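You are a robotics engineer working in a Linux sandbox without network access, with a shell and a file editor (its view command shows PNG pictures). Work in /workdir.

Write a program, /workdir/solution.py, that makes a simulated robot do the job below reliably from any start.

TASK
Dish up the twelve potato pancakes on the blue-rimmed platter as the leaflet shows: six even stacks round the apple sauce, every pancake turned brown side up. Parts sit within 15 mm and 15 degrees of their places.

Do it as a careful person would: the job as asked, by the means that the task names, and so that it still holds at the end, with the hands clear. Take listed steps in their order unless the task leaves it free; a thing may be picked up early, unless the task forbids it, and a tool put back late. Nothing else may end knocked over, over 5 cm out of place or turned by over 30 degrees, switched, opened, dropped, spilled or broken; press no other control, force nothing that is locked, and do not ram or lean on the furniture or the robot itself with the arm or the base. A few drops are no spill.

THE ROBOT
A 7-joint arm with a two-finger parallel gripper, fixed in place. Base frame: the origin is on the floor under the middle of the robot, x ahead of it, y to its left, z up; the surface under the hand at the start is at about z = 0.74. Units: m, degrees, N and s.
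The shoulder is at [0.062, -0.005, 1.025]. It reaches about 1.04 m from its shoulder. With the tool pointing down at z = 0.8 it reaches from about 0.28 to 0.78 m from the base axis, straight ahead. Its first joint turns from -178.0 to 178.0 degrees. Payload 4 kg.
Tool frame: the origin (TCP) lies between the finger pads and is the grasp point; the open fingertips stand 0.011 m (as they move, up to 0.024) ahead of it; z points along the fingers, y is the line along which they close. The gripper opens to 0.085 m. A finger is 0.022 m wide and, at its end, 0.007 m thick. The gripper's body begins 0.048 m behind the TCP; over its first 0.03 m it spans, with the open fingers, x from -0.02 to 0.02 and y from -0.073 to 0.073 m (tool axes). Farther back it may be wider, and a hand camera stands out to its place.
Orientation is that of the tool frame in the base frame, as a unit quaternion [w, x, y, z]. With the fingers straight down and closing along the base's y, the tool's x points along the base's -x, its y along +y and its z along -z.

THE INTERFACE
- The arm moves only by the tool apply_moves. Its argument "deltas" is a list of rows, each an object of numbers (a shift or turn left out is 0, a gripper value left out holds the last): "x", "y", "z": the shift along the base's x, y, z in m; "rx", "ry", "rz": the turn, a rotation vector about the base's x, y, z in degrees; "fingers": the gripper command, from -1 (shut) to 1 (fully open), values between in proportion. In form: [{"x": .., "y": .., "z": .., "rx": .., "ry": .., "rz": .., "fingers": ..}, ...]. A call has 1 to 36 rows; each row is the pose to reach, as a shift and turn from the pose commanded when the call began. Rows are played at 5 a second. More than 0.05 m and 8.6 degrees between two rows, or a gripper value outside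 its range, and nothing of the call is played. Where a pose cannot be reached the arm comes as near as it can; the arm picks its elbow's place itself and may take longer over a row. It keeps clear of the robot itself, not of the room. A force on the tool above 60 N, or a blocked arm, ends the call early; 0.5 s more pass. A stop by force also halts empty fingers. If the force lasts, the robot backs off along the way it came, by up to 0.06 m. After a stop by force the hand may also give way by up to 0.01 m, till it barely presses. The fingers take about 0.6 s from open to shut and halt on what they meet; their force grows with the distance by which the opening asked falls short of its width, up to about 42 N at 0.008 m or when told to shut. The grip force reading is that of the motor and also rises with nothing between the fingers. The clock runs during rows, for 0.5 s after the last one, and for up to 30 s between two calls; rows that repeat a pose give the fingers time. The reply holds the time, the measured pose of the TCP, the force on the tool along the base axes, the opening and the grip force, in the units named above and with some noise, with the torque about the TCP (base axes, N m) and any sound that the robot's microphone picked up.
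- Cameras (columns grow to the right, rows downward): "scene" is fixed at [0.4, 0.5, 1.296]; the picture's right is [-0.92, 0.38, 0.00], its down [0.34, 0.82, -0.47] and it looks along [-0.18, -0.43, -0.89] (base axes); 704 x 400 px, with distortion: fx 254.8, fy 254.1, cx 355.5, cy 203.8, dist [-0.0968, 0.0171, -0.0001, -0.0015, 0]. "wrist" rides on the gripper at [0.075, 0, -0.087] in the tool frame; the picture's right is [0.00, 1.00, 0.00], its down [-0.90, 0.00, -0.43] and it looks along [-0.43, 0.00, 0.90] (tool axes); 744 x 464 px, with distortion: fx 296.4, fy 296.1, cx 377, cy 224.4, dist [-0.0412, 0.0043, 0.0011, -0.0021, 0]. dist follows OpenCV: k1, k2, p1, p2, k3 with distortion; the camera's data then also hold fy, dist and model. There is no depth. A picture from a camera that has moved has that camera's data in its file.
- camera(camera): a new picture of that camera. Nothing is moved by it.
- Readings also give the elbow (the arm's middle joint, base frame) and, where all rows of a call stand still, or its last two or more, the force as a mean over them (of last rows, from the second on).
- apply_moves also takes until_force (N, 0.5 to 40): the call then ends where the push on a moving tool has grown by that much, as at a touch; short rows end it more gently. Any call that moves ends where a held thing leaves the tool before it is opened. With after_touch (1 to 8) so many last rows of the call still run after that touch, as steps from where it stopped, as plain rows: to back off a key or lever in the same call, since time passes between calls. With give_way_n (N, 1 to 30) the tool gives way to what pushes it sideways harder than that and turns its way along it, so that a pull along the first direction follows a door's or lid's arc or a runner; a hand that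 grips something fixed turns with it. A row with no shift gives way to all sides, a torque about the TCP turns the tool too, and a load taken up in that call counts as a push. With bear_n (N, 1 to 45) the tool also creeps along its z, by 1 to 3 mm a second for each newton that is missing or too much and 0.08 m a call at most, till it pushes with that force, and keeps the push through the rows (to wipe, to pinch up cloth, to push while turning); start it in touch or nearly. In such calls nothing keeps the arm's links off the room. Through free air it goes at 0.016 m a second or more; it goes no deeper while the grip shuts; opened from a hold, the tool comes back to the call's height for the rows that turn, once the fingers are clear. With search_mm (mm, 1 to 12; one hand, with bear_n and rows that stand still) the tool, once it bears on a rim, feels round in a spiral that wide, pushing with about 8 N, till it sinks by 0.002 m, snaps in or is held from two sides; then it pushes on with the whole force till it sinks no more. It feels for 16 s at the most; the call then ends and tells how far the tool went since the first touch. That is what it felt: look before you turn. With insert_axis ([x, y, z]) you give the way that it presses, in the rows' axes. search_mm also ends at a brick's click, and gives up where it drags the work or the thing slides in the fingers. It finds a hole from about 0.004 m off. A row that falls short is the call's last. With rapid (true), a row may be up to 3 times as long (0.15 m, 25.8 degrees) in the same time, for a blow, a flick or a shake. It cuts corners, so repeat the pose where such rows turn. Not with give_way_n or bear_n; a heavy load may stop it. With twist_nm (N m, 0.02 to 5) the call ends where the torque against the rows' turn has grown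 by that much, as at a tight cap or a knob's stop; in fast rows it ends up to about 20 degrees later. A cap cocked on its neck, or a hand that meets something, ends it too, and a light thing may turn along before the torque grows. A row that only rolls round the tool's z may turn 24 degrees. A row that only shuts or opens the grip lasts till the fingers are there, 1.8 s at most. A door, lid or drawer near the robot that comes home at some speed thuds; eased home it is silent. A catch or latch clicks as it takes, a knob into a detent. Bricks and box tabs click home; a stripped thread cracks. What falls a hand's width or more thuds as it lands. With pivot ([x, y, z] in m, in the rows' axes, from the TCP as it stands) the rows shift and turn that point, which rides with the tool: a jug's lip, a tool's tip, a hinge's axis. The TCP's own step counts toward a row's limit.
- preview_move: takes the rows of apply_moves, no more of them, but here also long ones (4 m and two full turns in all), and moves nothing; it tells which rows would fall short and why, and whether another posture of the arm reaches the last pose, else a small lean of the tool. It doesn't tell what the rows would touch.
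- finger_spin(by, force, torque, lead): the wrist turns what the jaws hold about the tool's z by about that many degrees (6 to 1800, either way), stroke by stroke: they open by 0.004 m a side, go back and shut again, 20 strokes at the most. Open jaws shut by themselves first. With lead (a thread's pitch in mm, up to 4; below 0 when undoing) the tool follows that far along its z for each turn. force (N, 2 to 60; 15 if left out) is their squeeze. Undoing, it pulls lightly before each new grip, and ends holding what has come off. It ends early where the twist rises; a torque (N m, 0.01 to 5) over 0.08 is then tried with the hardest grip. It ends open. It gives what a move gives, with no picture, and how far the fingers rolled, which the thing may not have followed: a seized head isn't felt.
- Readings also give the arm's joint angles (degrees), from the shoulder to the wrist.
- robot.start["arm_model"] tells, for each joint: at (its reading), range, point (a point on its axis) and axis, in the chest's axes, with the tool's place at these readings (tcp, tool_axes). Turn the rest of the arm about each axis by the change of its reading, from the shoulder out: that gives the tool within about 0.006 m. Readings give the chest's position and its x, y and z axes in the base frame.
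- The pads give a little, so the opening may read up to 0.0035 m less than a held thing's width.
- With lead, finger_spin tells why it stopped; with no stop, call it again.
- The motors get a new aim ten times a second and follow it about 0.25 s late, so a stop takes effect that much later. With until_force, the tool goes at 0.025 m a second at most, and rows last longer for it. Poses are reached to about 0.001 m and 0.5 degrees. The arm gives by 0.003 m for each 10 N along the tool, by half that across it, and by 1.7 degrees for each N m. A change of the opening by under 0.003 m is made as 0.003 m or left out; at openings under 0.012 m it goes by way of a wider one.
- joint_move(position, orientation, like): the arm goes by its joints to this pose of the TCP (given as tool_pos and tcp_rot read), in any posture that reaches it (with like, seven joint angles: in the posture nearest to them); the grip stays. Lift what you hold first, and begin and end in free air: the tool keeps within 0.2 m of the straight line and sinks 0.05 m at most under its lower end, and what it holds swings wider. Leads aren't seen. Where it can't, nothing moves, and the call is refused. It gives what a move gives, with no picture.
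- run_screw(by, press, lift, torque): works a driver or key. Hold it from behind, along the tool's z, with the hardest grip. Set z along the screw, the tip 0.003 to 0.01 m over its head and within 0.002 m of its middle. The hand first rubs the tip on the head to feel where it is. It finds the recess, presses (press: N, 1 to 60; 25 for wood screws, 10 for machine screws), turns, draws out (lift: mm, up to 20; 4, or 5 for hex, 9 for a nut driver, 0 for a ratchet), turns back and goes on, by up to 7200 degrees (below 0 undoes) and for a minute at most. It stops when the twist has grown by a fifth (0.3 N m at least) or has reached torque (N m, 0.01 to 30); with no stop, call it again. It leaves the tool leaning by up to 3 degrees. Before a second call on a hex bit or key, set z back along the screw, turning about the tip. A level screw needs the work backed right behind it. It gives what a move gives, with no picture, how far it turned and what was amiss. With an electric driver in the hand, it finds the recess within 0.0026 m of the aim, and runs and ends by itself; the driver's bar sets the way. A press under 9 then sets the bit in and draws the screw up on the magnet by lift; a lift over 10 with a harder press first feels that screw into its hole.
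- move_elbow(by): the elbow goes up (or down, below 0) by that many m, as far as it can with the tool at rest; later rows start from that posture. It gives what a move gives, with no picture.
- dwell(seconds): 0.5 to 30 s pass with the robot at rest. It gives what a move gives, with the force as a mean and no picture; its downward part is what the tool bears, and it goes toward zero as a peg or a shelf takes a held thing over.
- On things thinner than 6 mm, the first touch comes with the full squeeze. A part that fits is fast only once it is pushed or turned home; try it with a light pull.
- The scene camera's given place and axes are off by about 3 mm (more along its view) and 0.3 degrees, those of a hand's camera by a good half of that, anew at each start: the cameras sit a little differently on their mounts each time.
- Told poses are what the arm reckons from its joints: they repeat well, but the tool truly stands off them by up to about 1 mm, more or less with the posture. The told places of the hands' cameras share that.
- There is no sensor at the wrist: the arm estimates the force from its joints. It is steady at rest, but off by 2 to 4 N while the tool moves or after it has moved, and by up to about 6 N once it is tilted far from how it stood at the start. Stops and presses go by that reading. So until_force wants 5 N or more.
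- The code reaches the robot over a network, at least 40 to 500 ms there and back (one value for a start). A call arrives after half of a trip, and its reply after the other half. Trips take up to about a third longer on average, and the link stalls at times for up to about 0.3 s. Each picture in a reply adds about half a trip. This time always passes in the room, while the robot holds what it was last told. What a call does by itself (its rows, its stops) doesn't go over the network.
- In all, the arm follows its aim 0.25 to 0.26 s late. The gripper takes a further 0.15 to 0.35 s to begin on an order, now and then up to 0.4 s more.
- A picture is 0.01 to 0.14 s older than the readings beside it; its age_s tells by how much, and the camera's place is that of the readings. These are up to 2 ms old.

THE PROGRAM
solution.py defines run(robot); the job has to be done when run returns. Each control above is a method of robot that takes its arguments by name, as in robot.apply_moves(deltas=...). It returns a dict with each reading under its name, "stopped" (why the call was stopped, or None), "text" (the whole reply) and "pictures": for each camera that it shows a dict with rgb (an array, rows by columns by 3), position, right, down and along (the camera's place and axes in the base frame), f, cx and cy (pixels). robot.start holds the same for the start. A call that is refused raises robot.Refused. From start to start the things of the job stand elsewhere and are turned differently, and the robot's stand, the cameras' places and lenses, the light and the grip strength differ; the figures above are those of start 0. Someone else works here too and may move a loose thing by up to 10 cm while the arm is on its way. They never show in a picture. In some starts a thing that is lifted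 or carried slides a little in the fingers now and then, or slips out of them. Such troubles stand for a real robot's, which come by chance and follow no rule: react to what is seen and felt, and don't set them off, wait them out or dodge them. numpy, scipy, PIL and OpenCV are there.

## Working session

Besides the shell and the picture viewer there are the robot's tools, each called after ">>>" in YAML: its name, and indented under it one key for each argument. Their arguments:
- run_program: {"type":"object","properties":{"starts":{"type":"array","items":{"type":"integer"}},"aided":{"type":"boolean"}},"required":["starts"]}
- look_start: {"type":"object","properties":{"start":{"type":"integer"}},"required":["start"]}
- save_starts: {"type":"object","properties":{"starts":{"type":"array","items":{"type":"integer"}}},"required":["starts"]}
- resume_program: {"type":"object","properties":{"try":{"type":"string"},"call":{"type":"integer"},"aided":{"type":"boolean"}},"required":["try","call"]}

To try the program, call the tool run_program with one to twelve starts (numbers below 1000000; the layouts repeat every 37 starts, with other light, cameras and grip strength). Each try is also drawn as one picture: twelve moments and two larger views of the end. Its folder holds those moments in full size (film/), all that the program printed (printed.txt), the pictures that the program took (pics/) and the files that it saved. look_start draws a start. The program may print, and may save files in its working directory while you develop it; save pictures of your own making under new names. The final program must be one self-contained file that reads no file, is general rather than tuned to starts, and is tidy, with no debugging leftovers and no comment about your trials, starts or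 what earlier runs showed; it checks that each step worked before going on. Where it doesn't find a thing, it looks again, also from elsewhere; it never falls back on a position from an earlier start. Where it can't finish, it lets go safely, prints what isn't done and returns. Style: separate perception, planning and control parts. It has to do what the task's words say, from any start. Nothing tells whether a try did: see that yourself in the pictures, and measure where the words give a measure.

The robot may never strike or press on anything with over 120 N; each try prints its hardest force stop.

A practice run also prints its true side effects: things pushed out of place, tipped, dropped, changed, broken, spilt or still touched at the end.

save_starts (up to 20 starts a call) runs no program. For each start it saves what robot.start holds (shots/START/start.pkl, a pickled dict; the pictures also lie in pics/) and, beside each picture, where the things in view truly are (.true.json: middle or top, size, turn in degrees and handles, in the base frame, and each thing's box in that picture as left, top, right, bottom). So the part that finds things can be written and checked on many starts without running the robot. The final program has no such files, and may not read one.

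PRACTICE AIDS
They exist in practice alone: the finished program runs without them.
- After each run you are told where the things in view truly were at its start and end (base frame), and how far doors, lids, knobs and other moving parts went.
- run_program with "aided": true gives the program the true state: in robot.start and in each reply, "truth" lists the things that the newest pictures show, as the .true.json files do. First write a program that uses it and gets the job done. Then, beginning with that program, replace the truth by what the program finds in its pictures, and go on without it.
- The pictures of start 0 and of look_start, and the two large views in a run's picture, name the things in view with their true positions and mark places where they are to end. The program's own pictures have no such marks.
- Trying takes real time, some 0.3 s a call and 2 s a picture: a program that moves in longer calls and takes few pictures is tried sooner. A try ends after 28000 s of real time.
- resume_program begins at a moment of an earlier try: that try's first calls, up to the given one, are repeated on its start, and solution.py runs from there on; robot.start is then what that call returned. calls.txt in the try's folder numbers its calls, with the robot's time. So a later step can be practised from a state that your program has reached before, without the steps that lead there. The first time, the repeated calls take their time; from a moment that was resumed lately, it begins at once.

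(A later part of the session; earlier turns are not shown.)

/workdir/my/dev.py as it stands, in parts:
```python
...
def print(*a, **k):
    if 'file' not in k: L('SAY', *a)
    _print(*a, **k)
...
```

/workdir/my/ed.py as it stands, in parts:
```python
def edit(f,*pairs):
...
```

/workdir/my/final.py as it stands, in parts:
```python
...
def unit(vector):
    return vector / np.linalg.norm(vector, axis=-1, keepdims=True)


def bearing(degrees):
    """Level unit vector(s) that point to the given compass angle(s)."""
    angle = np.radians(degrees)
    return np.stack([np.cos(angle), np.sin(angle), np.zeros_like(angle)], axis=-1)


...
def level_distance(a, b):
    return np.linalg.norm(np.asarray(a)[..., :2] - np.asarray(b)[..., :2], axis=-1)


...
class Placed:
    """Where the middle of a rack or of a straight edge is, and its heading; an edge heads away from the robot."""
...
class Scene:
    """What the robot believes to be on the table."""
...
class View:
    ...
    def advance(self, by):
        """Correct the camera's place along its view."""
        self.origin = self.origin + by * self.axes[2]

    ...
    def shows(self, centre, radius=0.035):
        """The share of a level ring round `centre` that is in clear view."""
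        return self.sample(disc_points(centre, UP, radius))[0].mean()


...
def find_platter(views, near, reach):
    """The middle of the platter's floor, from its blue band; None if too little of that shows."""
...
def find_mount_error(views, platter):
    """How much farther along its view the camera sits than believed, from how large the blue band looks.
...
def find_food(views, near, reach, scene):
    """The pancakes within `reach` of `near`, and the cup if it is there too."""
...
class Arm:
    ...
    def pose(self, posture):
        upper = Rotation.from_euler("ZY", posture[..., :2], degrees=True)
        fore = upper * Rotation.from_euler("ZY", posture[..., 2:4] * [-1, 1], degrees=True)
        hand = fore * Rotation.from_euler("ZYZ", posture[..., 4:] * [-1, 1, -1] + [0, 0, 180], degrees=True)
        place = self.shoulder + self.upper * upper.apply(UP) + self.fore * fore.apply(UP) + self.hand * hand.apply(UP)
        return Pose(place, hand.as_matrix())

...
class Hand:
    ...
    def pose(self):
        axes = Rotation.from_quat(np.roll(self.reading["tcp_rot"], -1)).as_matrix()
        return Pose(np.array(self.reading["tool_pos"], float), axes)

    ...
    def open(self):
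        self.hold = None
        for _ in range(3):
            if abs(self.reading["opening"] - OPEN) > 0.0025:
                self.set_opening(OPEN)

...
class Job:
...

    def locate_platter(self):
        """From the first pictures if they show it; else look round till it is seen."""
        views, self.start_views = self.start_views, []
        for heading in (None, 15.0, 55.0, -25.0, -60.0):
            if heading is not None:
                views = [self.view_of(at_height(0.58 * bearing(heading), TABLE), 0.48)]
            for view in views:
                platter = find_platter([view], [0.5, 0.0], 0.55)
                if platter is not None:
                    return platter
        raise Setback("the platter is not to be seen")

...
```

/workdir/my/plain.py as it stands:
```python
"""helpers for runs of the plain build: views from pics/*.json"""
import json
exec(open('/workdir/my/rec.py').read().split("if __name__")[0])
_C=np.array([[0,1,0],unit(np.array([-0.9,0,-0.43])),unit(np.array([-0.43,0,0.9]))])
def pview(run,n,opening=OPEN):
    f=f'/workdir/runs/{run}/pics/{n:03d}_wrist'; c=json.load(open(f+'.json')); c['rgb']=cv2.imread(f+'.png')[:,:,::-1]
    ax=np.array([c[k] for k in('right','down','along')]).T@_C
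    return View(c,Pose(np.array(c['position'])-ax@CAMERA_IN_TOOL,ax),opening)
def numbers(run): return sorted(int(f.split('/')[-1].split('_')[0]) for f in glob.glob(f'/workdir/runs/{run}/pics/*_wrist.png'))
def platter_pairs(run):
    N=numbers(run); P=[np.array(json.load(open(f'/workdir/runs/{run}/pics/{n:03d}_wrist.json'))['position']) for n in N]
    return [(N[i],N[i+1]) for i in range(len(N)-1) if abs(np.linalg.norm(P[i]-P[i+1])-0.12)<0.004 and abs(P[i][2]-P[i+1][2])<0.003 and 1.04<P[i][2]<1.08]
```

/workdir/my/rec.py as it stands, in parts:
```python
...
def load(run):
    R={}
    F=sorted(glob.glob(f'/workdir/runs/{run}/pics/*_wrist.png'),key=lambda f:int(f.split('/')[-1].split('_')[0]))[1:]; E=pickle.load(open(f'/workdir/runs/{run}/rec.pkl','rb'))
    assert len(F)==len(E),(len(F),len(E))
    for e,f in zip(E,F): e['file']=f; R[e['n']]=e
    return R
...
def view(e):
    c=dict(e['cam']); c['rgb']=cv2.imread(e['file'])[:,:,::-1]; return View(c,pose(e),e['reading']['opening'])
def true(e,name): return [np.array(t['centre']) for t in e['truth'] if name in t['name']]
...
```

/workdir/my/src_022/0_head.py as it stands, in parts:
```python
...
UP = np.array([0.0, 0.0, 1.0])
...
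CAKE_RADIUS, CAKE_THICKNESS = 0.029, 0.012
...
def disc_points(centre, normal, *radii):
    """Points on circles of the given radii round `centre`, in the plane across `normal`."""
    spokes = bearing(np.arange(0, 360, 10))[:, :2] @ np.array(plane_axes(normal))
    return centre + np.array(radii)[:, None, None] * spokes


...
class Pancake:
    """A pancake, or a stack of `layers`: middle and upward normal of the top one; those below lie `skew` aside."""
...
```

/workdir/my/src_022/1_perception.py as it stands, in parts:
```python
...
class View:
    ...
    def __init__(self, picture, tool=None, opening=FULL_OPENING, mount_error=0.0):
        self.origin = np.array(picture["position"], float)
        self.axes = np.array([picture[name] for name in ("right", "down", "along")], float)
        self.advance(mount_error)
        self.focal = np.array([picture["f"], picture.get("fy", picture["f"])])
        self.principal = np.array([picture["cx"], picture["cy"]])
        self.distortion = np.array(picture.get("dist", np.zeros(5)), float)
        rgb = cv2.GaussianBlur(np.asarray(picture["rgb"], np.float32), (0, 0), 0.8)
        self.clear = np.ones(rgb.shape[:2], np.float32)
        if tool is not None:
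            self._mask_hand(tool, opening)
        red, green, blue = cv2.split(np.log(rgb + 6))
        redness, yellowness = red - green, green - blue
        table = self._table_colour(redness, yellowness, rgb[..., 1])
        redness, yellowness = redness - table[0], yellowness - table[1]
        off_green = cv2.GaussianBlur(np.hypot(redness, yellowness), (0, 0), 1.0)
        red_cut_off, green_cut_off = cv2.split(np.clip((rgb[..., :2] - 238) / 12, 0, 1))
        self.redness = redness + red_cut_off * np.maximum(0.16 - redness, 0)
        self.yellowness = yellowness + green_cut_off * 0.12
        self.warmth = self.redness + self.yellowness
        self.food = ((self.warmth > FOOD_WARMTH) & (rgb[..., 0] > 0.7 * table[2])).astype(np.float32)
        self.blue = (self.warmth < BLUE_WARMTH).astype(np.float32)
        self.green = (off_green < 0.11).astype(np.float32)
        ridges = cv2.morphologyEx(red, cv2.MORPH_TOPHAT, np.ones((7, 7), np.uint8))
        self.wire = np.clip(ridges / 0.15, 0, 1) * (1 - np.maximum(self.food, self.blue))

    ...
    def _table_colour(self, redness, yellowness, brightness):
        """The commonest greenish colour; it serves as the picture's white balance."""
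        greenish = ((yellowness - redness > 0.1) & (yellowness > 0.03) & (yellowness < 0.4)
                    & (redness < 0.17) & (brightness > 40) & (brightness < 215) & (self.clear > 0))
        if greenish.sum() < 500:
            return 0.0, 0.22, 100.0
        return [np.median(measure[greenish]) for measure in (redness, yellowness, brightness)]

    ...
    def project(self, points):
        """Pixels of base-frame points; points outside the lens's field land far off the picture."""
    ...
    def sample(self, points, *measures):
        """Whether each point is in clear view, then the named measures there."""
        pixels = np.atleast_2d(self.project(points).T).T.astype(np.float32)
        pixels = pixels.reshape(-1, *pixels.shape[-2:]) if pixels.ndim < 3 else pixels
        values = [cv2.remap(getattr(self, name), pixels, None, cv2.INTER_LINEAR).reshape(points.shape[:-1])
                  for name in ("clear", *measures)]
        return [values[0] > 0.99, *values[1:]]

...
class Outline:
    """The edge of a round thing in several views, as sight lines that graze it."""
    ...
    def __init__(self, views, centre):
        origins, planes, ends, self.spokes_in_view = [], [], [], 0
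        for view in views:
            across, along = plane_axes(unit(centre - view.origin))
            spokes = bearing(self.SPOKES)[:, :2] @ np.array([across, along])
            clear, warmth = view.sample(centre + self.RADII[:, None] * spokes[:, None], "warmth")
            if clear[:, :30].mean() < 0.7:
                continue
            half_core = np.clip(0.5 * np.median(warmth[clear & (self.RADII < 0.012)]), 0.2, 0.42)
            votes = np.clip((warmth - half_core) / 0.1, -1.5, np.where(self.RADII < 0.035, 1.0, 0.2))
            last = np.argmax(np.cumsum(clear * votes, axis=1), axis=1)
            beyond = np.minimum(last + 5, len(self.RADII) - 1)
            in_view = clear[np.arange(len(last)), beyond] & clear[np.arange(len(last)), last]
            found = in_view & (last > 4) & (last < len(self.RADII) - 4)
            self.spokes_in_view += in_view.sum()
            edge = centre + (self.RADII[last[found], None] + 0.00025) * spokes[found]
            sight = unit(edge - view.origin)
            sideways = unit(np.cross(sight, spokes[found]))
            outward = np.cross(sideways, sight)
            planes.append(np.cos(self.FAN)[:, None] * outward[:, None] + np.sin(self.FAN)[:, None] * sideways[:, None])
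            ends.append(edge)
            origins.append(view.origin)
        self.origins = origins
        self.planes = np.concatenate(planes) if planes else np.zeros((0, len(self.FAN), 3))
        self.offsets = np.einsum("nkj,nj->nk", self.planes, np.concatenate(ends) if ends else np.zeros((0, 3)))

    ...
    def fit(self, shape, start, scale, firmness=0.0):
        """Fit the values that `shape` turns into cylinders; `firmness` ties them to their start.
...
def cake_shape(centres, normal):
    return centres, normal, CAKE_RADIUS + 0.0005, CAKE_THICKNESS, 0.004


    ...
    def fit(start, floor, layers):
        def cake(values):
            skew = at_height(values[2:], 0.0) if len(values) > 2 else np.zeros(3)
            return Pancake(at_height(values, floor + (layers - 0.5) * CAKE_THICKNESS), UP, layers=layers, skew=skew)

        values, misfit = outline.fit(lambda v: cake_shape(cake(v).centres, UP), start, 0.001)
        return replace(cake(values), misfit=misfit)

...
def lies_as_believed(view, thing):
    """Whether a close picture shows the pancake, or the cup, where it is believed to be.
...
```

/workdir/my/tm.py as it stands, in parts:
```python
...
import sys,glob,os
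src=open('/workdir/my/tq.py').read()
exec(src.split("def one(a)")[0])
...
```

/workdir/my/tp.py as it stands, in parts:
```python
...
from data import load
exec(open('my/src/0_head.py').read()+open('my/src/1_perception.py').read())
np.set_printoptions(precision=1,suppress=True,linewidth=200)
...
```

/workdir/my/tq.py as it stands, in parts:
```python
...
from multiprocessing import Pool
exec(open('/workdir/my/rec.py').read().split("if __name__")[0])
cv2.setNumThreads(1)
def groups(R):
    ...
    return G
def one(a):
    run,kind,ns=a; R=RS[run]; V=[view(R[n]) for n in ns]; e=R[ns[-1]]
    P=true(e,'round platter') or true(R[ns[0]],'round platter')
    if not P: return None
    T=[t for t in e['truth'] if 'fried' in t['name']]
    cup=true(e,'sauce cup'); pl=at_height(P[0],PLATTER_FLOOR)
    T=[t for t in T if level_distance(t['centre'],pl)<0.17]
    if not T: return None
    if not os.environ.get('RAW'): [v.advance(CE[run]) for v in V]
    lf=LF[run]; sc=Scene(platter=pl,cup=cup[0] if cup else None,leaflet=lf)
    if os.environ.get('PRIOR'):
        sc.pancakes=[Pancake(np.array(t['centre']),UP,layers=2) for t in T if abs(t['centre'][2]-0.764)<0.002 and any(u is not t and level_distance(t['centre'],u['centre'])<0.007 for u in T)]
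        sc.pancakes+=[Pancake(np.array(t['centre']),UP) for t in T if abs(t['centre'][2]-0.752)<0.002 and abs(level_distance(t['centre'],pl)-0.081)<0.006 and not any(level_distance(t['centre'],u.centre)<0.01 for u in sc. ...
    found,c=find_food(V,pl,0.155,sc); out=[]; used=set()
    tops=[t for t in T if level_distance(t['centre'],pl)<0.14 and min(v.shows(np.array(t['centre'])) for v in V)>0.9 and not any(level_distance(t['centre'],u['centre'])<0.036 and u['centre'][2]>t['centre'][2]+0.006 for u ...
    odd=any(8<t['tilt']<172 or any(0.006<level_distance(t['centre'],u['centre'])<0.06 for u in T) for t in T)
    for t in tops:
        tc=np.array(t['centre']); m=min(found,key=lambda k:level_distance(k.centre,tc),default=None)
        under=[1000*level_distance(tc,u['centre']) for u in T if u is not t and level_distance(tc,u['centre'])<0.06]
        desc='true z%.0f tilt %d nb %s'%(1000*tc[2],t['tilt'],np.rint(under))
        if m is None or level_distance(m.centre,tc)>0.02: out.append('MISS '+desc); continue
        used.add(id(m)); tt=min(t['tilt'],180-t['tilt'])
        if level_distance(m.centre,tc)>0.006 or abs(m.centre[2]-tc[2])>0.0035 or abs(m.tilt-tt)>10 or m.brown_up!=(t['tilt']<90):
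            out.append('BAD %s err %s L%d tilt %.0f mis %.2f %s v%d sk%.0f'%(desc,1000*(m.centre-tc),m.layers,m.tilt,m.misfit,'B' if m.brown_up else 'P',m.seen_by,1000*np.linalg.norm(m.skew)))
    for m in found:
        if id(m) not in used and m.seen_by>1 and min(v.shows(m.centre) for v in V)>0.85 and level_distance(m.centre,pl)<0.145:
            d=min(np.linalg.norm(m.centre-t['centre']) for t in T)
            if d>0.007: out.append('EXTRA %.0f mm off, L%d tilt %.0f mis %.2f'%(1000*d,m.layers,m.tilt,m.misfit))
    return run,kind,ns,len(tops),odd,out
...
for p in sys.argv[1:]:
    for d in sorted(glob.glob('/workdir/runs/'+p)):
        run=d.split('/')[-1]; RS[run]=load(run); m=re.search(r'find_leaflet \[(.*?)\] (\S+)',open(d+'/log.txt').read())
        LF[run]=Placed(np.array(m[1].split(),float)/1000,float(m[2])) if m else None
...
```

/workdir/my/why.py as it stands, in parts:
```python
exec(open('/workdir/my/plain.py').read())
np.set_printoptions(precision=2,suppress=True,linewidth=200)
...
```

View /workdir/my/m.png

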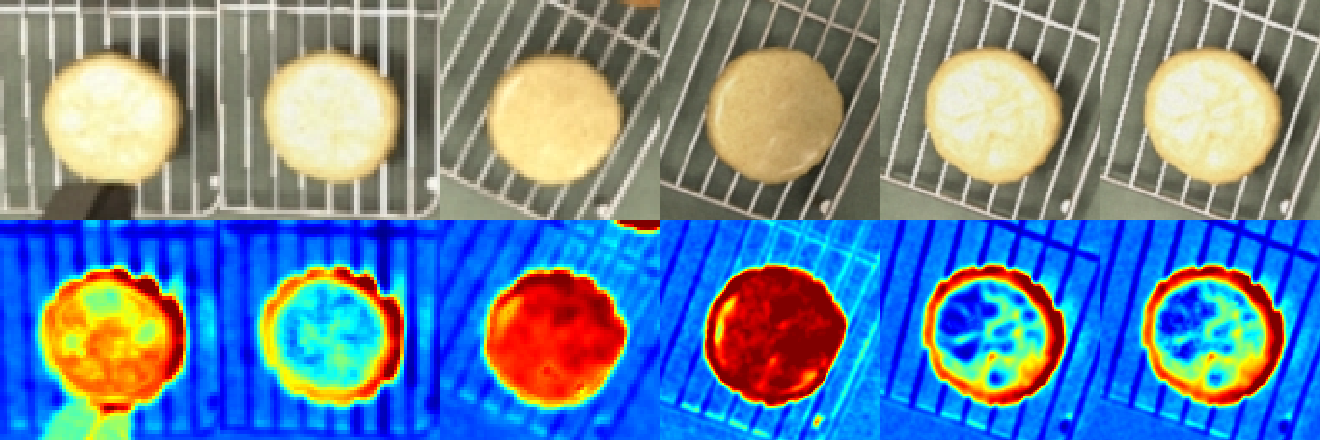

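```bash
cd /workdir; cat > my/tr.py <<'EOF'
"""offline: off-platter pancakes in recorded pairs and surveys against truth"""
import sys,glob,os,re
src=open('/workdir/my/tq.py').read()
exec(src.split("def one(a)")[0].replace("exec(open('/workdir/my/rec.py').read()","exec(open('/workdir/my/rec.py').read().replace('/workdir/my/final.py',os.environ.get('SRC','/workdir/my/final.py'))"))
def surveys(R):
    G=[];last=False
    for n,e in R.items():
        s='view_of' in e['caller'] and 'locate_platter' not in e['caller']
        if s and last and len(G[-1])<5: G[-1].append(n)
        elif s: G.append([n])
        last=s
    return [('survey',g) for g in G if len(g)==5]
def one(a):
    run,kind,ns=a; R=RS[run]; V=[view(R[n]) for n in ns]; [v.advance(CE[run]) for v in V]
    T=[];
    for n in ns[::-1]:
        for t in R[n]['truth']:
            if 'fried' in t['name'] and all(np.linalg.norm(np.subtract(t['centre'],u['centre']))>0.008 for u in T): T.append(t)
    sc=SC[run]; cup=[c for n in ns for c in true(R[n],'sauce cup')]; sc=replace(sc,cup=cup[-1] if cup else None)
    if kind=='survey': near,reach=sc.platter,0.52
    else:
        o=np.mean([v.origin for v in V],0); s=pose(R[ns[0]]).axes@unit(np.array([-0.27,0,1.0])); near,reach=o+0.25*s,0.15
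    found,c=find_food(V,near,reach,sc); out=[]; n=0; mis=[]
    for t in T:
        tc=np.array(t['centre'])
        if level_distance(tc,sc.platter)<0.15 or level_distance(tc,near)>reach-0.02 or sum(v.shows(tc)>0.9 for v in V)<2: continue
        n+=1; m=min(found,key=lambda k:level_distance(k.centre,tc),default=None); tt=min(t['tilt'],180-t['tilt'])
        if m is None or level_distance(m.centre,tc)>0.02: out.append('MISS %s tilt %d'%(np.rint(1000*tc),t['tilt'])); continue
        mis.append((m.misfit,1000*level_distance(m.centre,tc),t['tilt']>90))
        if level_distance(m.centre,tc)>0.006 or abs(m.centre[2]-tc[2])>0.0035 or abs(m.tilt-tt)>10 or (m.brown_up!=(t['tilt']<90) and tt<70):
            out.append('BAD %s tilt %d err %s tilt %.0f mis %.2f %s v%d'%(np.rint(1000*tc),t['tilt'],1000*(m.centre-tc),m.tilt,m.misfit,'B' if m.brown_up else 'P',m.seen_by))
    for m in found:
        if level_distance(m.centre,sc.platter)>0.15 and min([level_distance(m.centre,np.array(t['centre'])) for t in T]+[1])>0.02: out.append('GHOST %s mis %.2f v%d'%(np.rint(1000*m.centre),m.misfit,m.seen_by))
    if cup and kind=='survey' and (c is None or level_distance(c,cup[-1])>0.006): out.append('CUP %s'%(c,))
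    return run,kind,ns,n,out,mis
RS={};SC={};CE={};J=[]
for p in sys.argv[1:]:
    for d in sorted(glob.glob('/workdir/runs/'+p)):
        run=d.split('/')[-1]; R=RS[run]=load(run); m=re.search(r'find_leaflet \[(.*?)\] (\S+)',open(d+'/log.txt').read())
        S=surveys(R); V=[view(R[n]) for n in S[0][1]]; p0=find_platter(V,[0.5,0],0.45); CE[run]=find_mount_error(V,p0)
        racks={}
        for e in R.values():
            for t in e['truth']:
                if 'rack' in t['name']: racks[tuple(np.round(t['centre'],1)[:2]>0.45)]=Placed(np.array(t['centre']),t['turn_deg'] if 'turn_deg' in t else t['turn'])
        SC[run]=Scene(platter=p0,leaflet=Placed(np.array(m[1].split(),float)/1000,float(m[2])),racks=list(racks.values()))
        J+=[(run,k,ns) for k,ns in groups(R)+S if k!='platter']
with Pool(os.cpu_count()) as p: res=p.map(one,J)
seen={}
for run,kind,ns,n,out,mis in res:
    for o in out: seen.setdefault((run,re.sub(r'\s+',' ',o.split(' err')[0].split(' mis')[0])),[]).append((ns[-1],kind[0],re.sub(r'\s+',' ',o)))
if not os.environ.get('Q'):
    for (run,_),v in seen.items(): print(run[1:],len(v),'x',*v[-1])
M=np.array([m for r in res for m in r[5]])
np.set_printoptions(precision=3)
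print(len(res),'groups',sum(r[3] for r in res),'cakes',{k:sum(o.startswith(k) for r in res for o in r[4]) for k in('MISS','BAD','GHOST','CUP')})
for pale in (0,1): print('pale' if pale else 'brown','misfit',np.percentile(M[M[:,2]==pale,0],[50,90,99,100]),'err',np.percentile(M[M[:,2]==pale,1],[50,90,99,100]))
EOF
python3 -c "
import pickle;E=pickle.load(open('/workdir/runs/018_start5/rec.pkl','rb'));print([t for t in E[2]['truth'] if 'rack' in t['name']][:1])"; set -f; cp my/final.py my/final_022.py; time python3 my/tr.py 011* 012* 018*
```

```text
[{'name': 'draining rack', 'centre': [0.445, -0.33, 0.749], 'size': [0.184, 0.274, 0.018], 'yaw': -90.0, 'tilt': 0, 'foot_top_z': [0.74, 0.758]}]Traceback (most recent call last):
  File "/workdir/my/tr.py", line 44, in <module>
    if 'rack' in t['name']: racks[tuple(np.round(t['centre'],1)[:2]>0.45)]=Placed(np.array(t['centre']),t['turn_deg'] if 'turn_deg' in t else t['turn'])
                                                                                                                                              ~^^^^^^^^
KeyError: 'turn'

real	0m1.000s
user	0m0.797s
sys	0m0.174s
```

```bash
cd /workdir; python3 - <<'EOF'
s=open('my/tr.py').read()
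s=s.replace("racks[tuple(np.round(t['centre'],1)[:2]>0.45)]=Placed(np.array(t['centre']),t['turn_deg'] if 'turn_deg' in t else t['turn'])","racks[bool(np.cross(p0*[1,1,0],np.array(t['centre'])*[1,1,0])[2]>0)]=Placed(np.array(t['centre']),t['yaw']+90)")
open('my/tr.py','w').write(s)
EOF
set -f; time python3 my/tr.py 011* 012* 018*
```

```text
18_start5 1 x 12 s MISS [ 355. -285. 764.] tilt 180
476 groups 1045 cakes {'MISS': 1, 'BAD': 0, 'GHOST': 0, 'CUP': 0}
brown misfit [0.101 0.191 0.272 0.31 ] err [1.744 3.22  4.604 5.116]
pale misfit [0.122 0.217 0.29  0.402] err [1.785 3.613 4.705 5.502]
real	2m44.911s
user	4m39.088s
sys	0m4.312s
```

```bash
cd /workdir; cat > /tmp/e.py <<'EOF'
import sys; sys.path.insert(0,'my')
from ed import edit
edit('src/1_perception.py',
('''        self.green = (off_green < 0.11).astype(np.float32)
''','''        self.green = (off_green < 0.11).astype(np.float32)
        self.glare = (rgb[..., 1] > max(0.88 * rgb[..., 1].max(), 1.3 * table[2])).astype(np.float32)
'''),
('''            clear, warmth = view.sample(centre + self.RADII[:, None] * spokes[:, None], "warmth")
''','''            clear, warmth, glare = view.sample(centre + self.RADII[:, None] * spokes[:, None], "warmth", "glare")
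'''),
('''            last = np.argmax(np.cumsum(clear * votes, axis=1), axis=1)
''','''            washed_out = (glare > 0.5) & (votes < 0) & (self.RADII < CAKE_RADIUS)
            last = np.argmax(np.cumsum(clear * ~washed_out * votes, axis=1), axis=1)
'''))
EOF
python3 /tmp/e.py; my/build.sh; python3 my/why.py | grep -v '^      '; set -f;  python3 my/tr.py 011* 012* 018*
```

```text
d 0.0013583992883083637
[5, 8, 11, 13, 16] blobs 2
    [-2. -4. -1.] table True yellow False cup None cake (array([-0.58, -1.69,  0.  ]), np.float64(0.12014290819000273), np.False_)
[95, 98, 100, 102, 104] blobs 1
    [ 0. -2. -1.] table True yellow False cup None cake (array([-0.15, -1.56,  0.  ]), np.float64(0.12903572984751788), np.False_)
[565, 567, 569, 571, 573] blobs 1
    [ 0. -2. -1.] table True yellow False cup None cake (array([-0.22, -1.51,  0.  ]), np.float64(0.12767345903547456), np.False_)
PAIR [0.27 0.39 1.01]
[431, 434] blobs 1
    [ 0. -2. -1.] table True yellow False cup None cake (array([-0.4 , -1.92,  0.  ]), np.float64(0.09417446578793653), np.False_)
PAIR [0.27 0.39 1.01]
[561, 563] blobs 1
    [ 0. -4. -1.] table True yellow False cup None cake (array([-0.38, -1.85,  0.  ]), np.float64(0.0916926040453766), np.False_)
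PAIR [0.25 0.46 1.  ]
[598, 600] blobs 2
    [ 0. -2. -1.] table True yellow False cup None cake (array([ 0.08, -1.51,  0.  ]), np.float64(0.15187902928869457), np.False_)
PAIR [0.23 0.43 1.01]
[620, 622] blobs 2
    [-32.  30.  -1.] table True yellow False cup None cake (array([-31.44,  30.27,   0.  ]), np.float64(0.08117318572196786), np.True_)
476 groups 1045 cakes {'MISS': 0, 'BAD': 0, 'GHOST': 0, 'CUP': 0}
brown misfit [0.1   0.191 0.272 0.31 ] err [1.744 3.22  4.604 5.116]
pale misfit [0.117 0.209 0.288 0.299] err [1.805 3.612 4.704 5.502]
```

```bash
cd /workdir; set -f; PRIOR=1 Q=1 python3 my/tq.py 011* 012*; PRIOR=1 python3 my/tq.py 014* 016* 017* 018* > /tmp/new.txt; cp my/final.py /tmp/final_new.py; cp my/final_022.py my/final.py; PRIOR=1 python3 my/tq.py 014* 016* 017* 018* > /tmp/old.txt; cp /tmp/final_new.py my/final.py; tail -1 /tmp/old.txt; tail -1 /tmp/new.txt; diff /tmp/old.txt /tmp/new.txt | cut -c1-170 | head -40
```

```text
455 pairs 0 odd 817 cakes 0 faults
748 pairs 163 odd 1549 cakes 11 faults
748 pairs 163 odd 1549 cakes 11 faults
```

```bash
cd /workdir; cat > my/before.py <<'EOF'
"""the last picture before each re-survey of a plain run"""
exec(open('/workdir/my/plain.py').read())
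ims=[]
for run in sys.argv[1:]:
    N=numbers(run)[1:]
    Z=[json.load(open(f'/workdir/runs/{run}/pics/{n:03d}_wrist.json'))['position'][2] for n in N]
    for i in range(6,len(N)-5):
        if Z[i-1]<1.09 and min(Z[i:i+5])>1.09 and not (i>7 and min(Z[i-7:i-2])>1.09):
            im=cv2.imread(f'/workdir/runs/{run}/pics/{N[i-1]:03d}_wrist.png'); cv2.putText(im,'%s %d'%(run.split('start')[1],N[i-1]),(5,30),0,1.0,(0,255,255),2); ims.append(cv2.resize(im,None,fx=0.45,fy=0.45,interpolation=cv2.INTER_AREA))
while len(ims)%4: ims.append(ims[0]*0)
cv2.imwrite('/workdir/my/m.png',np.vstack([np.hstack(ims[i:i+4]) for i in range(0,len(ims),4)]))
EOF
python3 my/before.py 022_start63 022_start40
```

```text
(no output)
```

View /workdir/my/m.png

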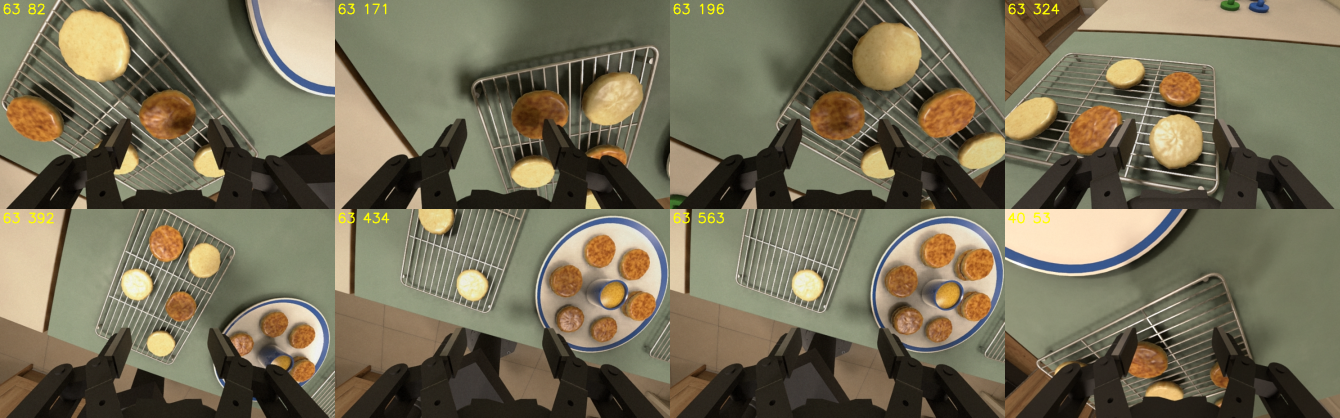

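```bash
cd /workdir; cat > /tmp/v.py <<'EOF'
exec(open('/workdir/my/plain.py').read())
np.set_printoptions(precision=3,suppress=True,linewidth=200)
run='022_start63'; N=numbers(run); print([n for n in N if 310<n<340 or 375<n<400])
v=pview(run,324); v.advance(0.00136); k=Pancake(np.array([0.2555,0.3713,0.764]),UP,brown_up=False)
print(v.origin,lies_as_believed(v,k))
clear,w,g=v.sample(disc_points(k.centre,UP,0.0245),'warmth','glare'); print(clear.mean(),w.round(2),g.round(1))
o=Outline([v],k.centre); print(len(o),o.spokes_in_view)
if len(o)>9: print(o.fit(lambda by:cake_shape(k.centres+by,UP),np.zeros(3),0.001,firmness=0.5))
im=cv2.imread(f'/workdir/runs/{run}/pics/324_wrist.png'); p=v.project(k.centre).astype(int); r=95
a=im[p[1]-r:p[1]+r,p[0]-r:p[0]+r]; w=cv2.applyColorMap(np.clip(v.warmth[p[1]-r:p[1]+r,p[0]-r:p[0]+r]*255/0.6+60,0,255).astype(np.uint8),cv2.COLORMAP_JET); g=cv2.cvtColor((255*v.glare[p[1]-r:p[1]+r,p[0]-r:p[0]+r]).astype(np.uint8),cv2.COLOR_GRAY2BGR)
cv2.imwrite('/workdir/my/m.png',cv2.resize(np.hstack([a,w,g]),None,fx=2,fy=2))
rgb=cv2.GaussianBlur(im[:,:,::-1].astype(np.float32),(0,0),0.8); R,G,B=cv2.split(np.log(rgb+6)); print(np.array(v._table_colour(R-G,G-B,rgb[...,1])),rgb[...,1].max(),np.percentile(a[70:120,70:120].reshape(-1,3)[:,::-1],[10,50,90],axis=0))
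EOF
python3 /tmp/v.py
```

```text
bash:  8787 Floating point exception   python3 /tmp/v.py
```

View /workdir/my/m.png

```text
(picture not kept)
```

```bash
cd /workdir; python3 -u -X faulthandler /tmp/v.py 2>&1 | cut -c1-200 | head -20
```

```text
[314, 316, 318, 321, 324, 328, 330, 332, 334, 336, 339, 378, 385, 387, 390, 392, 394, 396, 398]
[0.425 0.461 0.905] True
1.0 [[0.54 0.65 0.6  0.55 0.46 0.29 0.32 0.37 0.41 0.39 0.4  0.39 0.47 0.39 0.41 0.46 0.43 0.44 0.42 0.44 0.43 0.46 0.43 0.46 0.49 0.46 0.44 0.37 0.44 0.46 0.47 0.49 0.51 0.49 0.59 0.53]] [[0.  0.  0.
39 39
(array([-0.   ,  0.002, -0.002]), np.float64(0.2032950485276721))
Fatal Python error: Floating-point exception

Current thread 0x00007f9c0f514780 (most recent call first):
  File "/tmp/v.py", line 10 in <module>

Extension modules: numpy._core._multiarray_umath, numpy.linalg._umath_linalg, scipy._lib._ccallback_c, scipy.linalg._fblas, scipy.linalg._flapack, _cyutility, scipy._cyutility, scipy.linalg.cython_lap
```

```bash
cd /workdir; sed -i 's/0.2555,0.3713,0.764/0.389,0.492,0.764/' /tmp/v.py; python3 -u /tmp/v.py 2>&1 | cut -c1-420 | head -20
```

```text
[314, 316, 318, 321, 324, 328, 330, 332, 334, 336, 339, 378, 385, 387, 390, 392, 394, 396, 398]
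[0.425 0.461 0.905] True
1.0 [[0.46 0.44 0.43 0.42 0.46 0.45 0.41 0.37 0.4  0.43 0.41 0.4  0.39 0.39 0.41 0.36 0.42 0.18 0.14 0.4  0.27 0.31 0.4  0.43 0.44 0.44 0.42 0.44 0.43 0.41 0.39 0.43 0.43 0.47 0.47 0.49]] [[0. 0. 0. 0. 0. 0. 0. 0. 0. 0. 0. 0. 0. 0. 0. 0. 0. 1. 1. 0. 0. 0. 0. 0. 0. 0. 0. 0. 0. 0. 0. 0. 0. 0. 0. 0.]]
41 41
(array([0.001, 0.001, 0.   ]), np.float64(0.2054732532285366))
[ -0.046   0.2   133.546] 235.96754 [[215. 183. 121.]
 [229. 206. 150.]
 [237. 227. 183.]]
```

View /workdir/my/m.png

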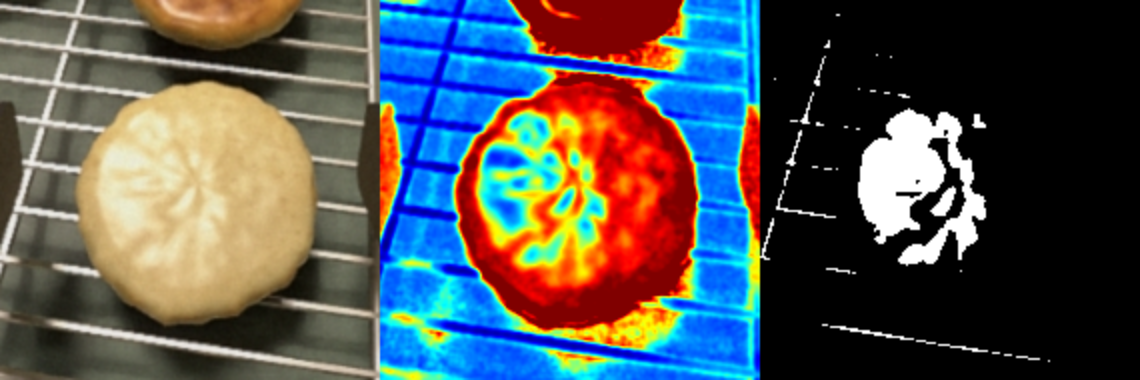

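```bash
cd /workdir; cat > my/tl.py <<'EOF'
"""pre-grasp check: accepts the true place, rejects shifted ones"""
import sys,glob,os
src=open('/workdir/my/tq.py').read()
exec(src.split("def one(a)")[0].replace("exec(open('/workdir/my/rec.py').read()","exec(open('/workdir/my/rec.py').read().replace('/workdir/my/final.py',os.environ.get('SRC','/workdir/my/final.py'))"))
def one(run):
    R=load(run); rng=np.random.default_rng(1); out=[]
    V=[view(e) for e in list(R.values())[:5]]; d=find_mount_error(V,find_platter(V,[0.5,0],0.45))
    for e in R.values():
        if 'pick' not in e['caller']: continue
        T=[t for t in e['truth'] if 'fried' in t['name']]; p=pose(e).place
        t=min(T,key=lambda t:level_distance(t['centre'],p),default=None)
        if t is None or level_distance(t['centre'],p)>0.02 or 3<t['tilt']<177: continue
        v=view(e); v.advance(d); c=np.array(t['centre'])
        out.append([lies_as_believed(v,Pancake(c+s*bearing(rng.uniform(0,360)),UP)) for s in (0,0.003,0.015,0.03,0.05)])
    return out
runs=[d.split('/')[-1] for p in sys.argv[1:] for d in sorted(glob.glob('/workdir/runs/'+p))]
with Pool(2) as p: A=np.array([x for r in p.map(one,runs) for x in r])
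print(len(A),'accepted at 0,3,15,30,50 mm:',A.sum(0))
EOF
set -f; SRC=/workdir/my/final_022.py python3 my/tl.py 011* 012* 017* 018*; python3 my/tl.py 011* 012* 017* 018*; diff my/final_022.py solution.py; md5sum solution.py
```

```text
443 accepted at 0,3,15,30,50 mm: [443 443  37   6   1]
443 accepted at 0,3,15,30,50 mm: [443 443  36   6   1]
281a282
>         self.glare = (rgb[..., 1] > max(0.88 * rgb[..., 1].max(), 1.3 * table[2])).astype(np.float32)
498c499
<             clear, warmth = view.sample(centre + self.RADII[:, None] * spokes[:, None], "warmth")
---
>             clear, warmth, glare = view.sample(centre + self.RADII[:, None] * spokes[:, None], "warmth", "glare")
503c504,505
<             last = np.argmax(np.cumsum(clear * votes, axis=1), axis=1)
---
>             washed_out = (glare > 0.5) & (votes < 0) & (self.RADII < CAKE_RADIUS)
>             last = np.argmax(np.cumsum(clear * ~washed_out * votes, axis=1), axis=1)
dafde9bc3f74159cb341868e530b9d84  solution.py
```

>>> run_program:
  starts: [41,43,44,45,46,47]

```text
start 41: the program ran to its end; ended at 943 s after 410 calls; force stops 0; side effects: none; picture: runs/023_start41/film.png
truly, at the start (base frame, m): round platter middle [0.433, 0.301, 0.748], turned -48.0 degrees; apple sauce cup middle [0.647, 0.315, 0.76], turned -45.0 degrees; fried potato pancake middle [0.069, 0.481, 0.761], turned -140.0 degrees; fried potato pancake middle [0.159, 0.42, 0.764], turned -16.0 degrees; fried potato pancake middle [0.199, 0.541, 0.764], turned 31.0 degrees; fried potato pancake middle [0.24, 0.461, 0.764], turned 78.0 degrees; fried potato pancake middle [0.304, 0.628, 0.764], turned 108.0 degrees; fried potato pancake middle [0.32, 0.502, 0.764], turned 172.0 degrees; fried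 potato pancake middle [0.558, 0.088, 0.764], turned -129.0 degrees; fried potato pancake middle [0.615, 0.017, 0.764], turned -82.0 degrees; fried potato pancake middle [0.612, 0.169, 0.764], turned 122.0 degrees; fried potato pancake middle [0.685, 0.074, 0.764], turned 12.0 degrees; fried potato pancake middle [0.699, 0.2, 0.764], turned 59.0 degrees; fried potato pancake middle [0.777, 0.107, 0.764], turned 106.0 degrees; draining rack middle [0.657, 0.109, 0.749], turned -51.0 degrees
truly, at the end (base frame, m): round platter middle [0.433, 0.301, 0.748], turned -48.0 degrees; apple sauce cup middle [0.434, 0.301, 0.766], turned -36.0 degrees; fried potato pancake middle [0.454, 0.379, 0.764], turned -99.0 degrees; fried potato pancake middle [0.357, 0.281, 0.764], turned 131.0 degrees; fried potato pancake middle [0.415, 0.222, 0.764], turned 86.0 degrees; fried potato pancake middle [0.376, 0.359, 0.752], turned 60.0 degrees; fried potato pancake middle [0.454, 0.38, 0.752], turned 88.0 degrees; fried potato pancake middle [0.377, 0.359, 0.764], turned 122.0 degrees; fried potato pancake middle [0.492, 0.247, 0.764], turned 156.0 degrees; fried potato pancake middle [0.415, 0.223, 0.752], turned -22.0 degrees; fried potato pancake middle [0.512, 0.324, 0.764], turned 39.0 degrees; fried potato pancake middle [0.511, 0.323, 0.752], turned 79.0 degrees; fried potato pancake middle [0.357, 0.281, 0.752], turned -114.0 degrees; draining rack middle [0.657, 0.109, 0.749], turned -51.0 degrees; draining rack middle [0.22, 0.501, 0.749], turned -63.0 degrees; pancake platter leaflet middle [0.713, 0.532, 0.873], turned -30.0 degrees
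Done: six stacks round the apple sauce.

start 43: the program ran to its end; ended at 1108 s after 599 calls; force stops 0; side effects: none; picture: runs/023_start43/film.png
truly, at the start (base frame, m): round platter middle [0.382, 0.308, 0.748], turned 46.0 degrees; apple sauce cup middle [0.576, 0.371, 0.76], turned -40.0 degrees; fried potato pancake middle [0.079, 0.489, 0.764], turned -44.0 degrees; fried potato pancake middle [0.144, 0.427, 0.764], turned 3.0 degrees; fried potato pancake middle [0.141, 0.554, 0.764], turned 50.0 degrees; fried potato pancake middle [0.206, 0.492, 0.764], turned 97.0 degrees; fried potato pancake middle [0.189, 0.638, 0.764], turned -43.0 degrees; fried potato pancake middle [0.268, 0.558, 0.764], turned -169.0 degrees; fried potato pancake middle [0.459, 0.069, 0.764], turned -121.0 degrees; fried potato pancake middle [0.627, -0.035, 0.746], turned -172.0 degrees; fried potato pancake middle [0.521, 0.135, 0.764], turned -27.0 degrees; fried potato pancake middle [0.586, 0.073, 0.764], turned 20.0 degrees; fried potato pancake middle [0.583, 0.2, 0.764], turned 67.0 degrees; fried potato pancake middle [0.703, 0.038, 0.746], turned -47.0 degrees; draining rack middle [0.554, 0.104, 0.749], turned -43.0 degrees
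truly, at the end (base frame, m): round platter middle [0.382, 0.308, 0.748], turned 46.0 degrees; apple sauce cup middle [0.381, 0.307, 0.766], turned -29.0 degrees; fried potato pancake middle [0.303, 0.286, 0.752], turned -99.0 degrees; fried potato pancake middle [0.325, 0.365, 0.764], turned 152.0 degrees; fried potato pancake middle [0.303, 0.287, 0.764], turned 54.0 degrees; fried potato pancake middle [0.324, 0.365, 0.752], turned 64.0 degrees; fried potato pancake middle [0.402, 0.387, 0.752], turned -63.0 degrees; fried potato pancake middle [0.402, 0.388, 0.764], turned 83.0 degrees; fried potato pancake middle [0.365, 0.231, 0.764], turned -19.0 degrees; fried potato pancake middle [0.437, 0.254, 0.752], turned 37.0 degrees; fried potato pancake middle [0.438, 0.255, 0.764], turned -19.0 degrees; fried potato pancake middle [0.458, 0.329, 0.764], turned 18.0 degrees; fried potato pancake middle [0.457, 0.33, 0.752], turned 77.0 degrees; fried potato pancake middle [0.363, 0.228, 0.752], turned 33.0 degrees; draining rack middle [0.554, 0.104, 0.749], turned -43.0 degrees; draining rack middle [0.173, 0.523, 0.749], turned -44.0 degrees
Looking again, because the thing to take is not where it was seen.
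Looking again, because the load slipped out of the fingers.
Looking again, because the fingers got no proper grip.
Looking again, because the fingers got no proper grip.
Looking again, because the load slipped out of the fingers.
Done: six stacks round the apple sauce.

start 44: the program ran to its end; ended at 787 s after 419 calls; force stops 0; side effects: none; picture: runs/023_start44/film.png
truly, at the start (base frame, m): round platter middle [0.4, 0.388, 0.748], turned -57.0 degrees; apple sauce cup middle [0.612, 0.421, 0.76], turned -45.0 degrees; fried potato pancake middle [0.041, 0.559, 0.764], turned 110.0 degrees; fried potato pancake middle [0.134, 0.493, 0.764], turned 2.0 degrees; fried potato pancake middle [0.133, 0.621, 0.764], turned 49.0 degrees; fried potato pancake middle [0.197, 0.557, 0.764], turned 96.0 degrees; fried potato pancake middle [0.182, 0.704, 0.764], turned 12.0 degrees; fried potato pancake middle [0.261, 0.621, 0.764], turned -170.0 degrees; fried potato pancake middle [0.488, 0.156, 0.764], turned -123.0 degrees; fried potato pancake middle [0.552, 0.092, 0.764], turned -76.0 degrees; fried potato pancake middle [0.552, 0.219, 0.764], turned -29.0 degrees; fried potato pancake middle [0.615, 0.156, 0.764], turned 18.0 degrees; fried potato pancake middle [0.615, 0.283, 0.764], turned 65.0 degrees; fried potato pancake middle [0.679, 0.219, 0.764], turned 112.0 degrees; draining rack middle [0.583, 0.187, 0.749], turned -45.0 degrees
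truly, at the end (base frame, m): round platter middle [0.4, 0.388, 0.748], turned -57.0 degrees; apple sauce cup middle [0.401, 0.389, 0.766], turned 15.0 degrees; fried potato pancake middle [0.343, 0.446, 0.764], turned 90.0 degrees; fried potato pancake middle [0.323, 0.367, 0.764], turned 115.0 degrees; fried potato pancake middle [0.381, 0.311, 0.764], turned 84.0 degrees; fried potato pancake middle [0.343, 0.445, 0.752], turned 128.0 degrees; fried potato pancake middle [0.422, 0.467, 0.752], turned -97.0 degrees; fried potato pancake middle [0.423, 0.468, 0.764], turned 59.0 degrees; fried potato pancake middle [0.457, 0.333, 0.764], turned 170.0 degrees; fried potato pancake middle [0.323, 0.367, 0.752], turned -57.0 degrees; fried potato pancake middle [0.479, 0.41, 0.764], turned 29.0 degrees; fried potato pancake middle [0.478, 0.409, 0.752], turned 94.0 degrees; fried potato pancake middle [0.38, 0.311, 0.752], turned 132.0 degrees; draining rack middle [0.583, 0.187, 0.749], turned -45.0 degrees; draining rack middle [0.165, 0.589, 0.749], turned -45.0 degrees; pancake platter leaflet middle [0.579, 0.709, 0.873], turned -34.0 degrees
Done: six stacks round the apple sauce.

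start 45: the program ran to its end; ended at 789 s after 430 calls; force stops 0; side effects: none; picture: runs/023_start45/film.png
truly, at the start (base frame, m): round platter middle [0.527, 0.301, 0.748], turned -45.0 degrees; apple sauce cup middle [0.717, 0.315, 0.76], turned -49.0 degrees; fried potato pancake middle [0.193, 0.615, 0.756], turned 94.0 degrees; fried potato pancake middle [0.244, 0.467, 0.764], turned -27.0 degrees; fried potato pancake middle [0.306, 0.579, 0.764], turned 20.0 degrees; fried potato pancake middle [0.344, 0.462, 0.764], turned 23.0 degrees; fried potato pancake middle [0.384, 0.658, 0.76], turned -168.0 degrees; fried potato pancake middle [0.417, 0.517, 0.764], turned 161.0 degrees; fried potato pancake middle [0.594, 0.049, 0.764], turned -123.0 degrees; fried potato pancake middle [0.658, -0.014, 0.764], turned -76.0 degrees; fried potato pancake middle [0.658, 0.113, 0.764], turned -29.0 degrees; fried potato pancake middle [0.721, 0.049, 0.764], turned 18.0 degrees; fried potato pancake middle [0.721, 0.203, 0.764], turned -24.0 degrees; fried potato pancake middle [0.828, 0.015, 0.746], turned -7.0 degrees; draining rack middle [0.689, 0.081, 0.749], turned -45.0 degrees
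truly, at the end (base frame, m): round platter middle [0.527, 0.301, 0.748], turned -45.0 degrees; apple sauce cup middle [0.528, 0.299, 0.766], turned -10.0 degrees; fried potato pancake middle [0.471, 0.356, 0.764], turned -52.0 degrees; fried potato pancake middle [0.452, 0.278, 0.764], turned 124.0 degrees; fried potato pancake middle [0.605, 0.321, 0.764], turned 52.0 degrees; fried potato pancake middle [0.469, 0.357, 0.752], turned -7.0 degrees; fried potato pancake middle [0.451, 0.278, 0.752], turned 105.0 degrees; fried potato pancake middle [0.549, 0.378, 0.764], turned -61.0 degrees; fried potato pancake middle [0.585, 0.245, 0.764], turned 152.0 degrees; fried potato pancake middle [0.605, 0.321, 0.752], turned -47.0 degrees; fried potato pancake middle [0.508, 0.222, 0.752], turned -40.0 degrees; fried potato pancake middle [0.509, 0.22, 0.764], turned 37.0 degrees; fried potato pancake middle [0.585, 0.246, 0.752], turned 23.0 degrees; fried potato pancake middle [0.547, 0.376, 0.752], turned 82.0 degrees; draining rack middle [0.689, 0.081, 0.749], turned -45.0 degrees; draining rack middle [0.319, 0.535, 0.749], turned -74.0 degrees
Looking again, because the thing to take is not where it was seen.
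Done: six stacks round the apple sauce.

start 46: the program ran to its end; ended at 776 s after 405 calls; force stops 0; side effects: none; picture: runs/023_start46/film.png
truly, at the start (base frame, m): round platter middle [0.538, 0.261, 0.748], turned -44.0 degrees; apple sauce cup middle [0.753, 0.279, 0.76], turned -45.0 degrees; fried potato pancake middle [0.249, 0.501, 0.764], turned 108.0 degrees; fried potato pancake middle [0.319, 0.413, 0.764], turned -11.0 degrees; fried potato pancake middle [0.347, 0.537, 0.764], turned 36.0 degrees; fried potato pancake middle [0.395, 0.461, 0.764], turned 83.0 degrees; fried potato pancake middle [0.427, 0.631, 0.764], turned 165.0 degrees; fried potato pancake middle [0.471, 0.508, 0.764], turned 177.0 degrees; fried potato pancake middle [0.629, 0.014, 0.764], turned -123.0 degrees; fried potato pancake middle [0.693, -0.05, 0.764], turned -76.0 degrees; fried potato pancake middle [0.648, 0.122, 0.757], turned 48.0 degrees; fried potato pancake middle [0.757, 0.014, 0.764], turned 18.0 degrees; fried potato pancake middle [0.757, 0.141, 0.764], turned 65.0 degrees; fried potato pancake middle [0.809, -0.069, 0.746], turned -73.0 degrees; draining rack middle [0.725, 0.046, 0.749], turned -45.0 degrees
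truly, at the end (base frame, m): round platter middle [0.538, 0.261, 0.748], turned -44.0 degrees; apple sauce cup middle [0.538, 0.262, 0.766], turned 14.0 degrees; fried potato pancake middle [0.558, 0.341, 0.752], turned 78.0 degrees; fried potato pancake middle [0.48, 0.32, 0.764], turned 117.0 degrees; fried potato pancake middle [0.458, 0.241, 0.764], turned 46.0 degrees; fried potato pancake middle [0.48, 0.319, 0.752], turned 62.0 degrees; fried potato pancake middle [0.459, 0.241, 0.752], turned -114.0 degrees; fried potato pancake middle [0.558, 0.342, 0.764], turned 44.0 degrees; fried potato pancake middle [0.516, 0.185, 0.764], turned 173.0 degrees; fried potato pancake middle [0.516, 0.185, 0.752], turned -17.0 degrees; fried potato pancake middle [0.595, 0.204, 0.752], turned 35.0 degrees; fried potato pancake middle [0.618, 0.284, 0.764], turned 9.0 degrees; fried potato pancake middle [0.617, 0.283, 0.752], turned 86.0 degrees; fried potato pancake middle [0.596, 0.203, 0.764], turned -84.0 degrees; draining rack middle [0.725, 0.046, 0.749], turned -45.0 degrees; draining rack middle [0.371, 0.499, 0.749], turned -58.0 degrees
Done: six stacks round the apple sauce.

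start 47: the program ran to its end; ended at 786 s after 402 calls; force stops 0; side effects: none; picture: runs/023_start47/film.png
truly, at the start (base frame, m): round platter middle [0.43, 0.331, 0.748], turned -42.0 degrees; apple sauce cup middle [0.613, 0.354, 0.76], turned -59.0 degrees; fried potato pancake middle [0.061, 0.491, 0.758], turned 155.0 degrees; fried potato pancake middle [0.201, 0.439, 0.764], turned 24.0 degrees; fried potato pancake middle [0.154, 0.557, 0.764], turned 71.0 degrees; fried potato pancake middle [0.236, 0.522, 0.764], turned 118.0 degrees; fried potato pancake middle [0.174, 0.677, 0.764], turned -80.0 degrees; fried potato pancake middle [0.272, 0.604, 0.764], turned -148.0 degrees; fried potato pancake middle [0.488, 0.085, 0.764], turned -123.0 degrees; fried potato pancake middle [0.552, 0.021, 0.764], turned -76.0 degrees; fried potato pancake middle [0.552, 0.148, 0.764], turned -29.0 degrees; fried potato pancake middle [0.615, 0.085, 0.764], turned 18.0 degrees; fried potato pancake middle [0.615, 0.212, 0.764], turned 65.0 degrees; fried potato pancake middle [0.715, 0.054, 0.746], turned -62.0 degrees; draining rack middle [0.195, 0.539, 0.749], turned -23.0 degrees; pancake platter leaflet middle [0.664, 0.582, 0.873], turned -50.0 degrees
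truly, at the end (base frame, m): round platter middle [0.43, 0.331, 0.748], turned -42.0 degrees; apple sauce cup middle [0.43, 0.332, 0.766], turned -49.0 degrees; fried potato pancake middle [0.351, 0.308, 0.764], turned 39.0 degrees; fried potato pancake middle [0.369, 0.39, 0.764], turned -33.0 degrees; fried potato pancake middle [0.409, 0.254, 0.764], turned 55.0 degrees; fried potato pancake middle [0.37, 0.389, 0.752], turned 129.0 degrees; fried potato pancake middle [0.354, 0.31, 0.752], turned -131.0 degrees; fried potato pancake middle [0.449, 0.411, 0.764], turned 35.0 degrees; fried potato pancake middle [0.488, 0.274, 0.764], turned 144.0 degrees; fried potato pancake middle [0.409, 0.253, 0.752], turned -25.0 degrees; fried potato pancake middle [0.488, 0.274, 0.752], turned 0.0 degrees; fried potato pancake middle [0.507, 0.353, 0.764], turned 28.0 degrees; fried potato pancake middle [0.507, 0.353, 0.752], turned 75.0 degrees; fried potato pancake middle [0.449, 0.41, 0.752], turned 59.0 degrees; draining rack middle [0.583, 0.117, 0.749], turned -45.0 degrees; pancake platter leaflet middle [0.664, 0.582, 0.873], turned -50.0 degrees
Done: six stacks round the apple sauce.
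```

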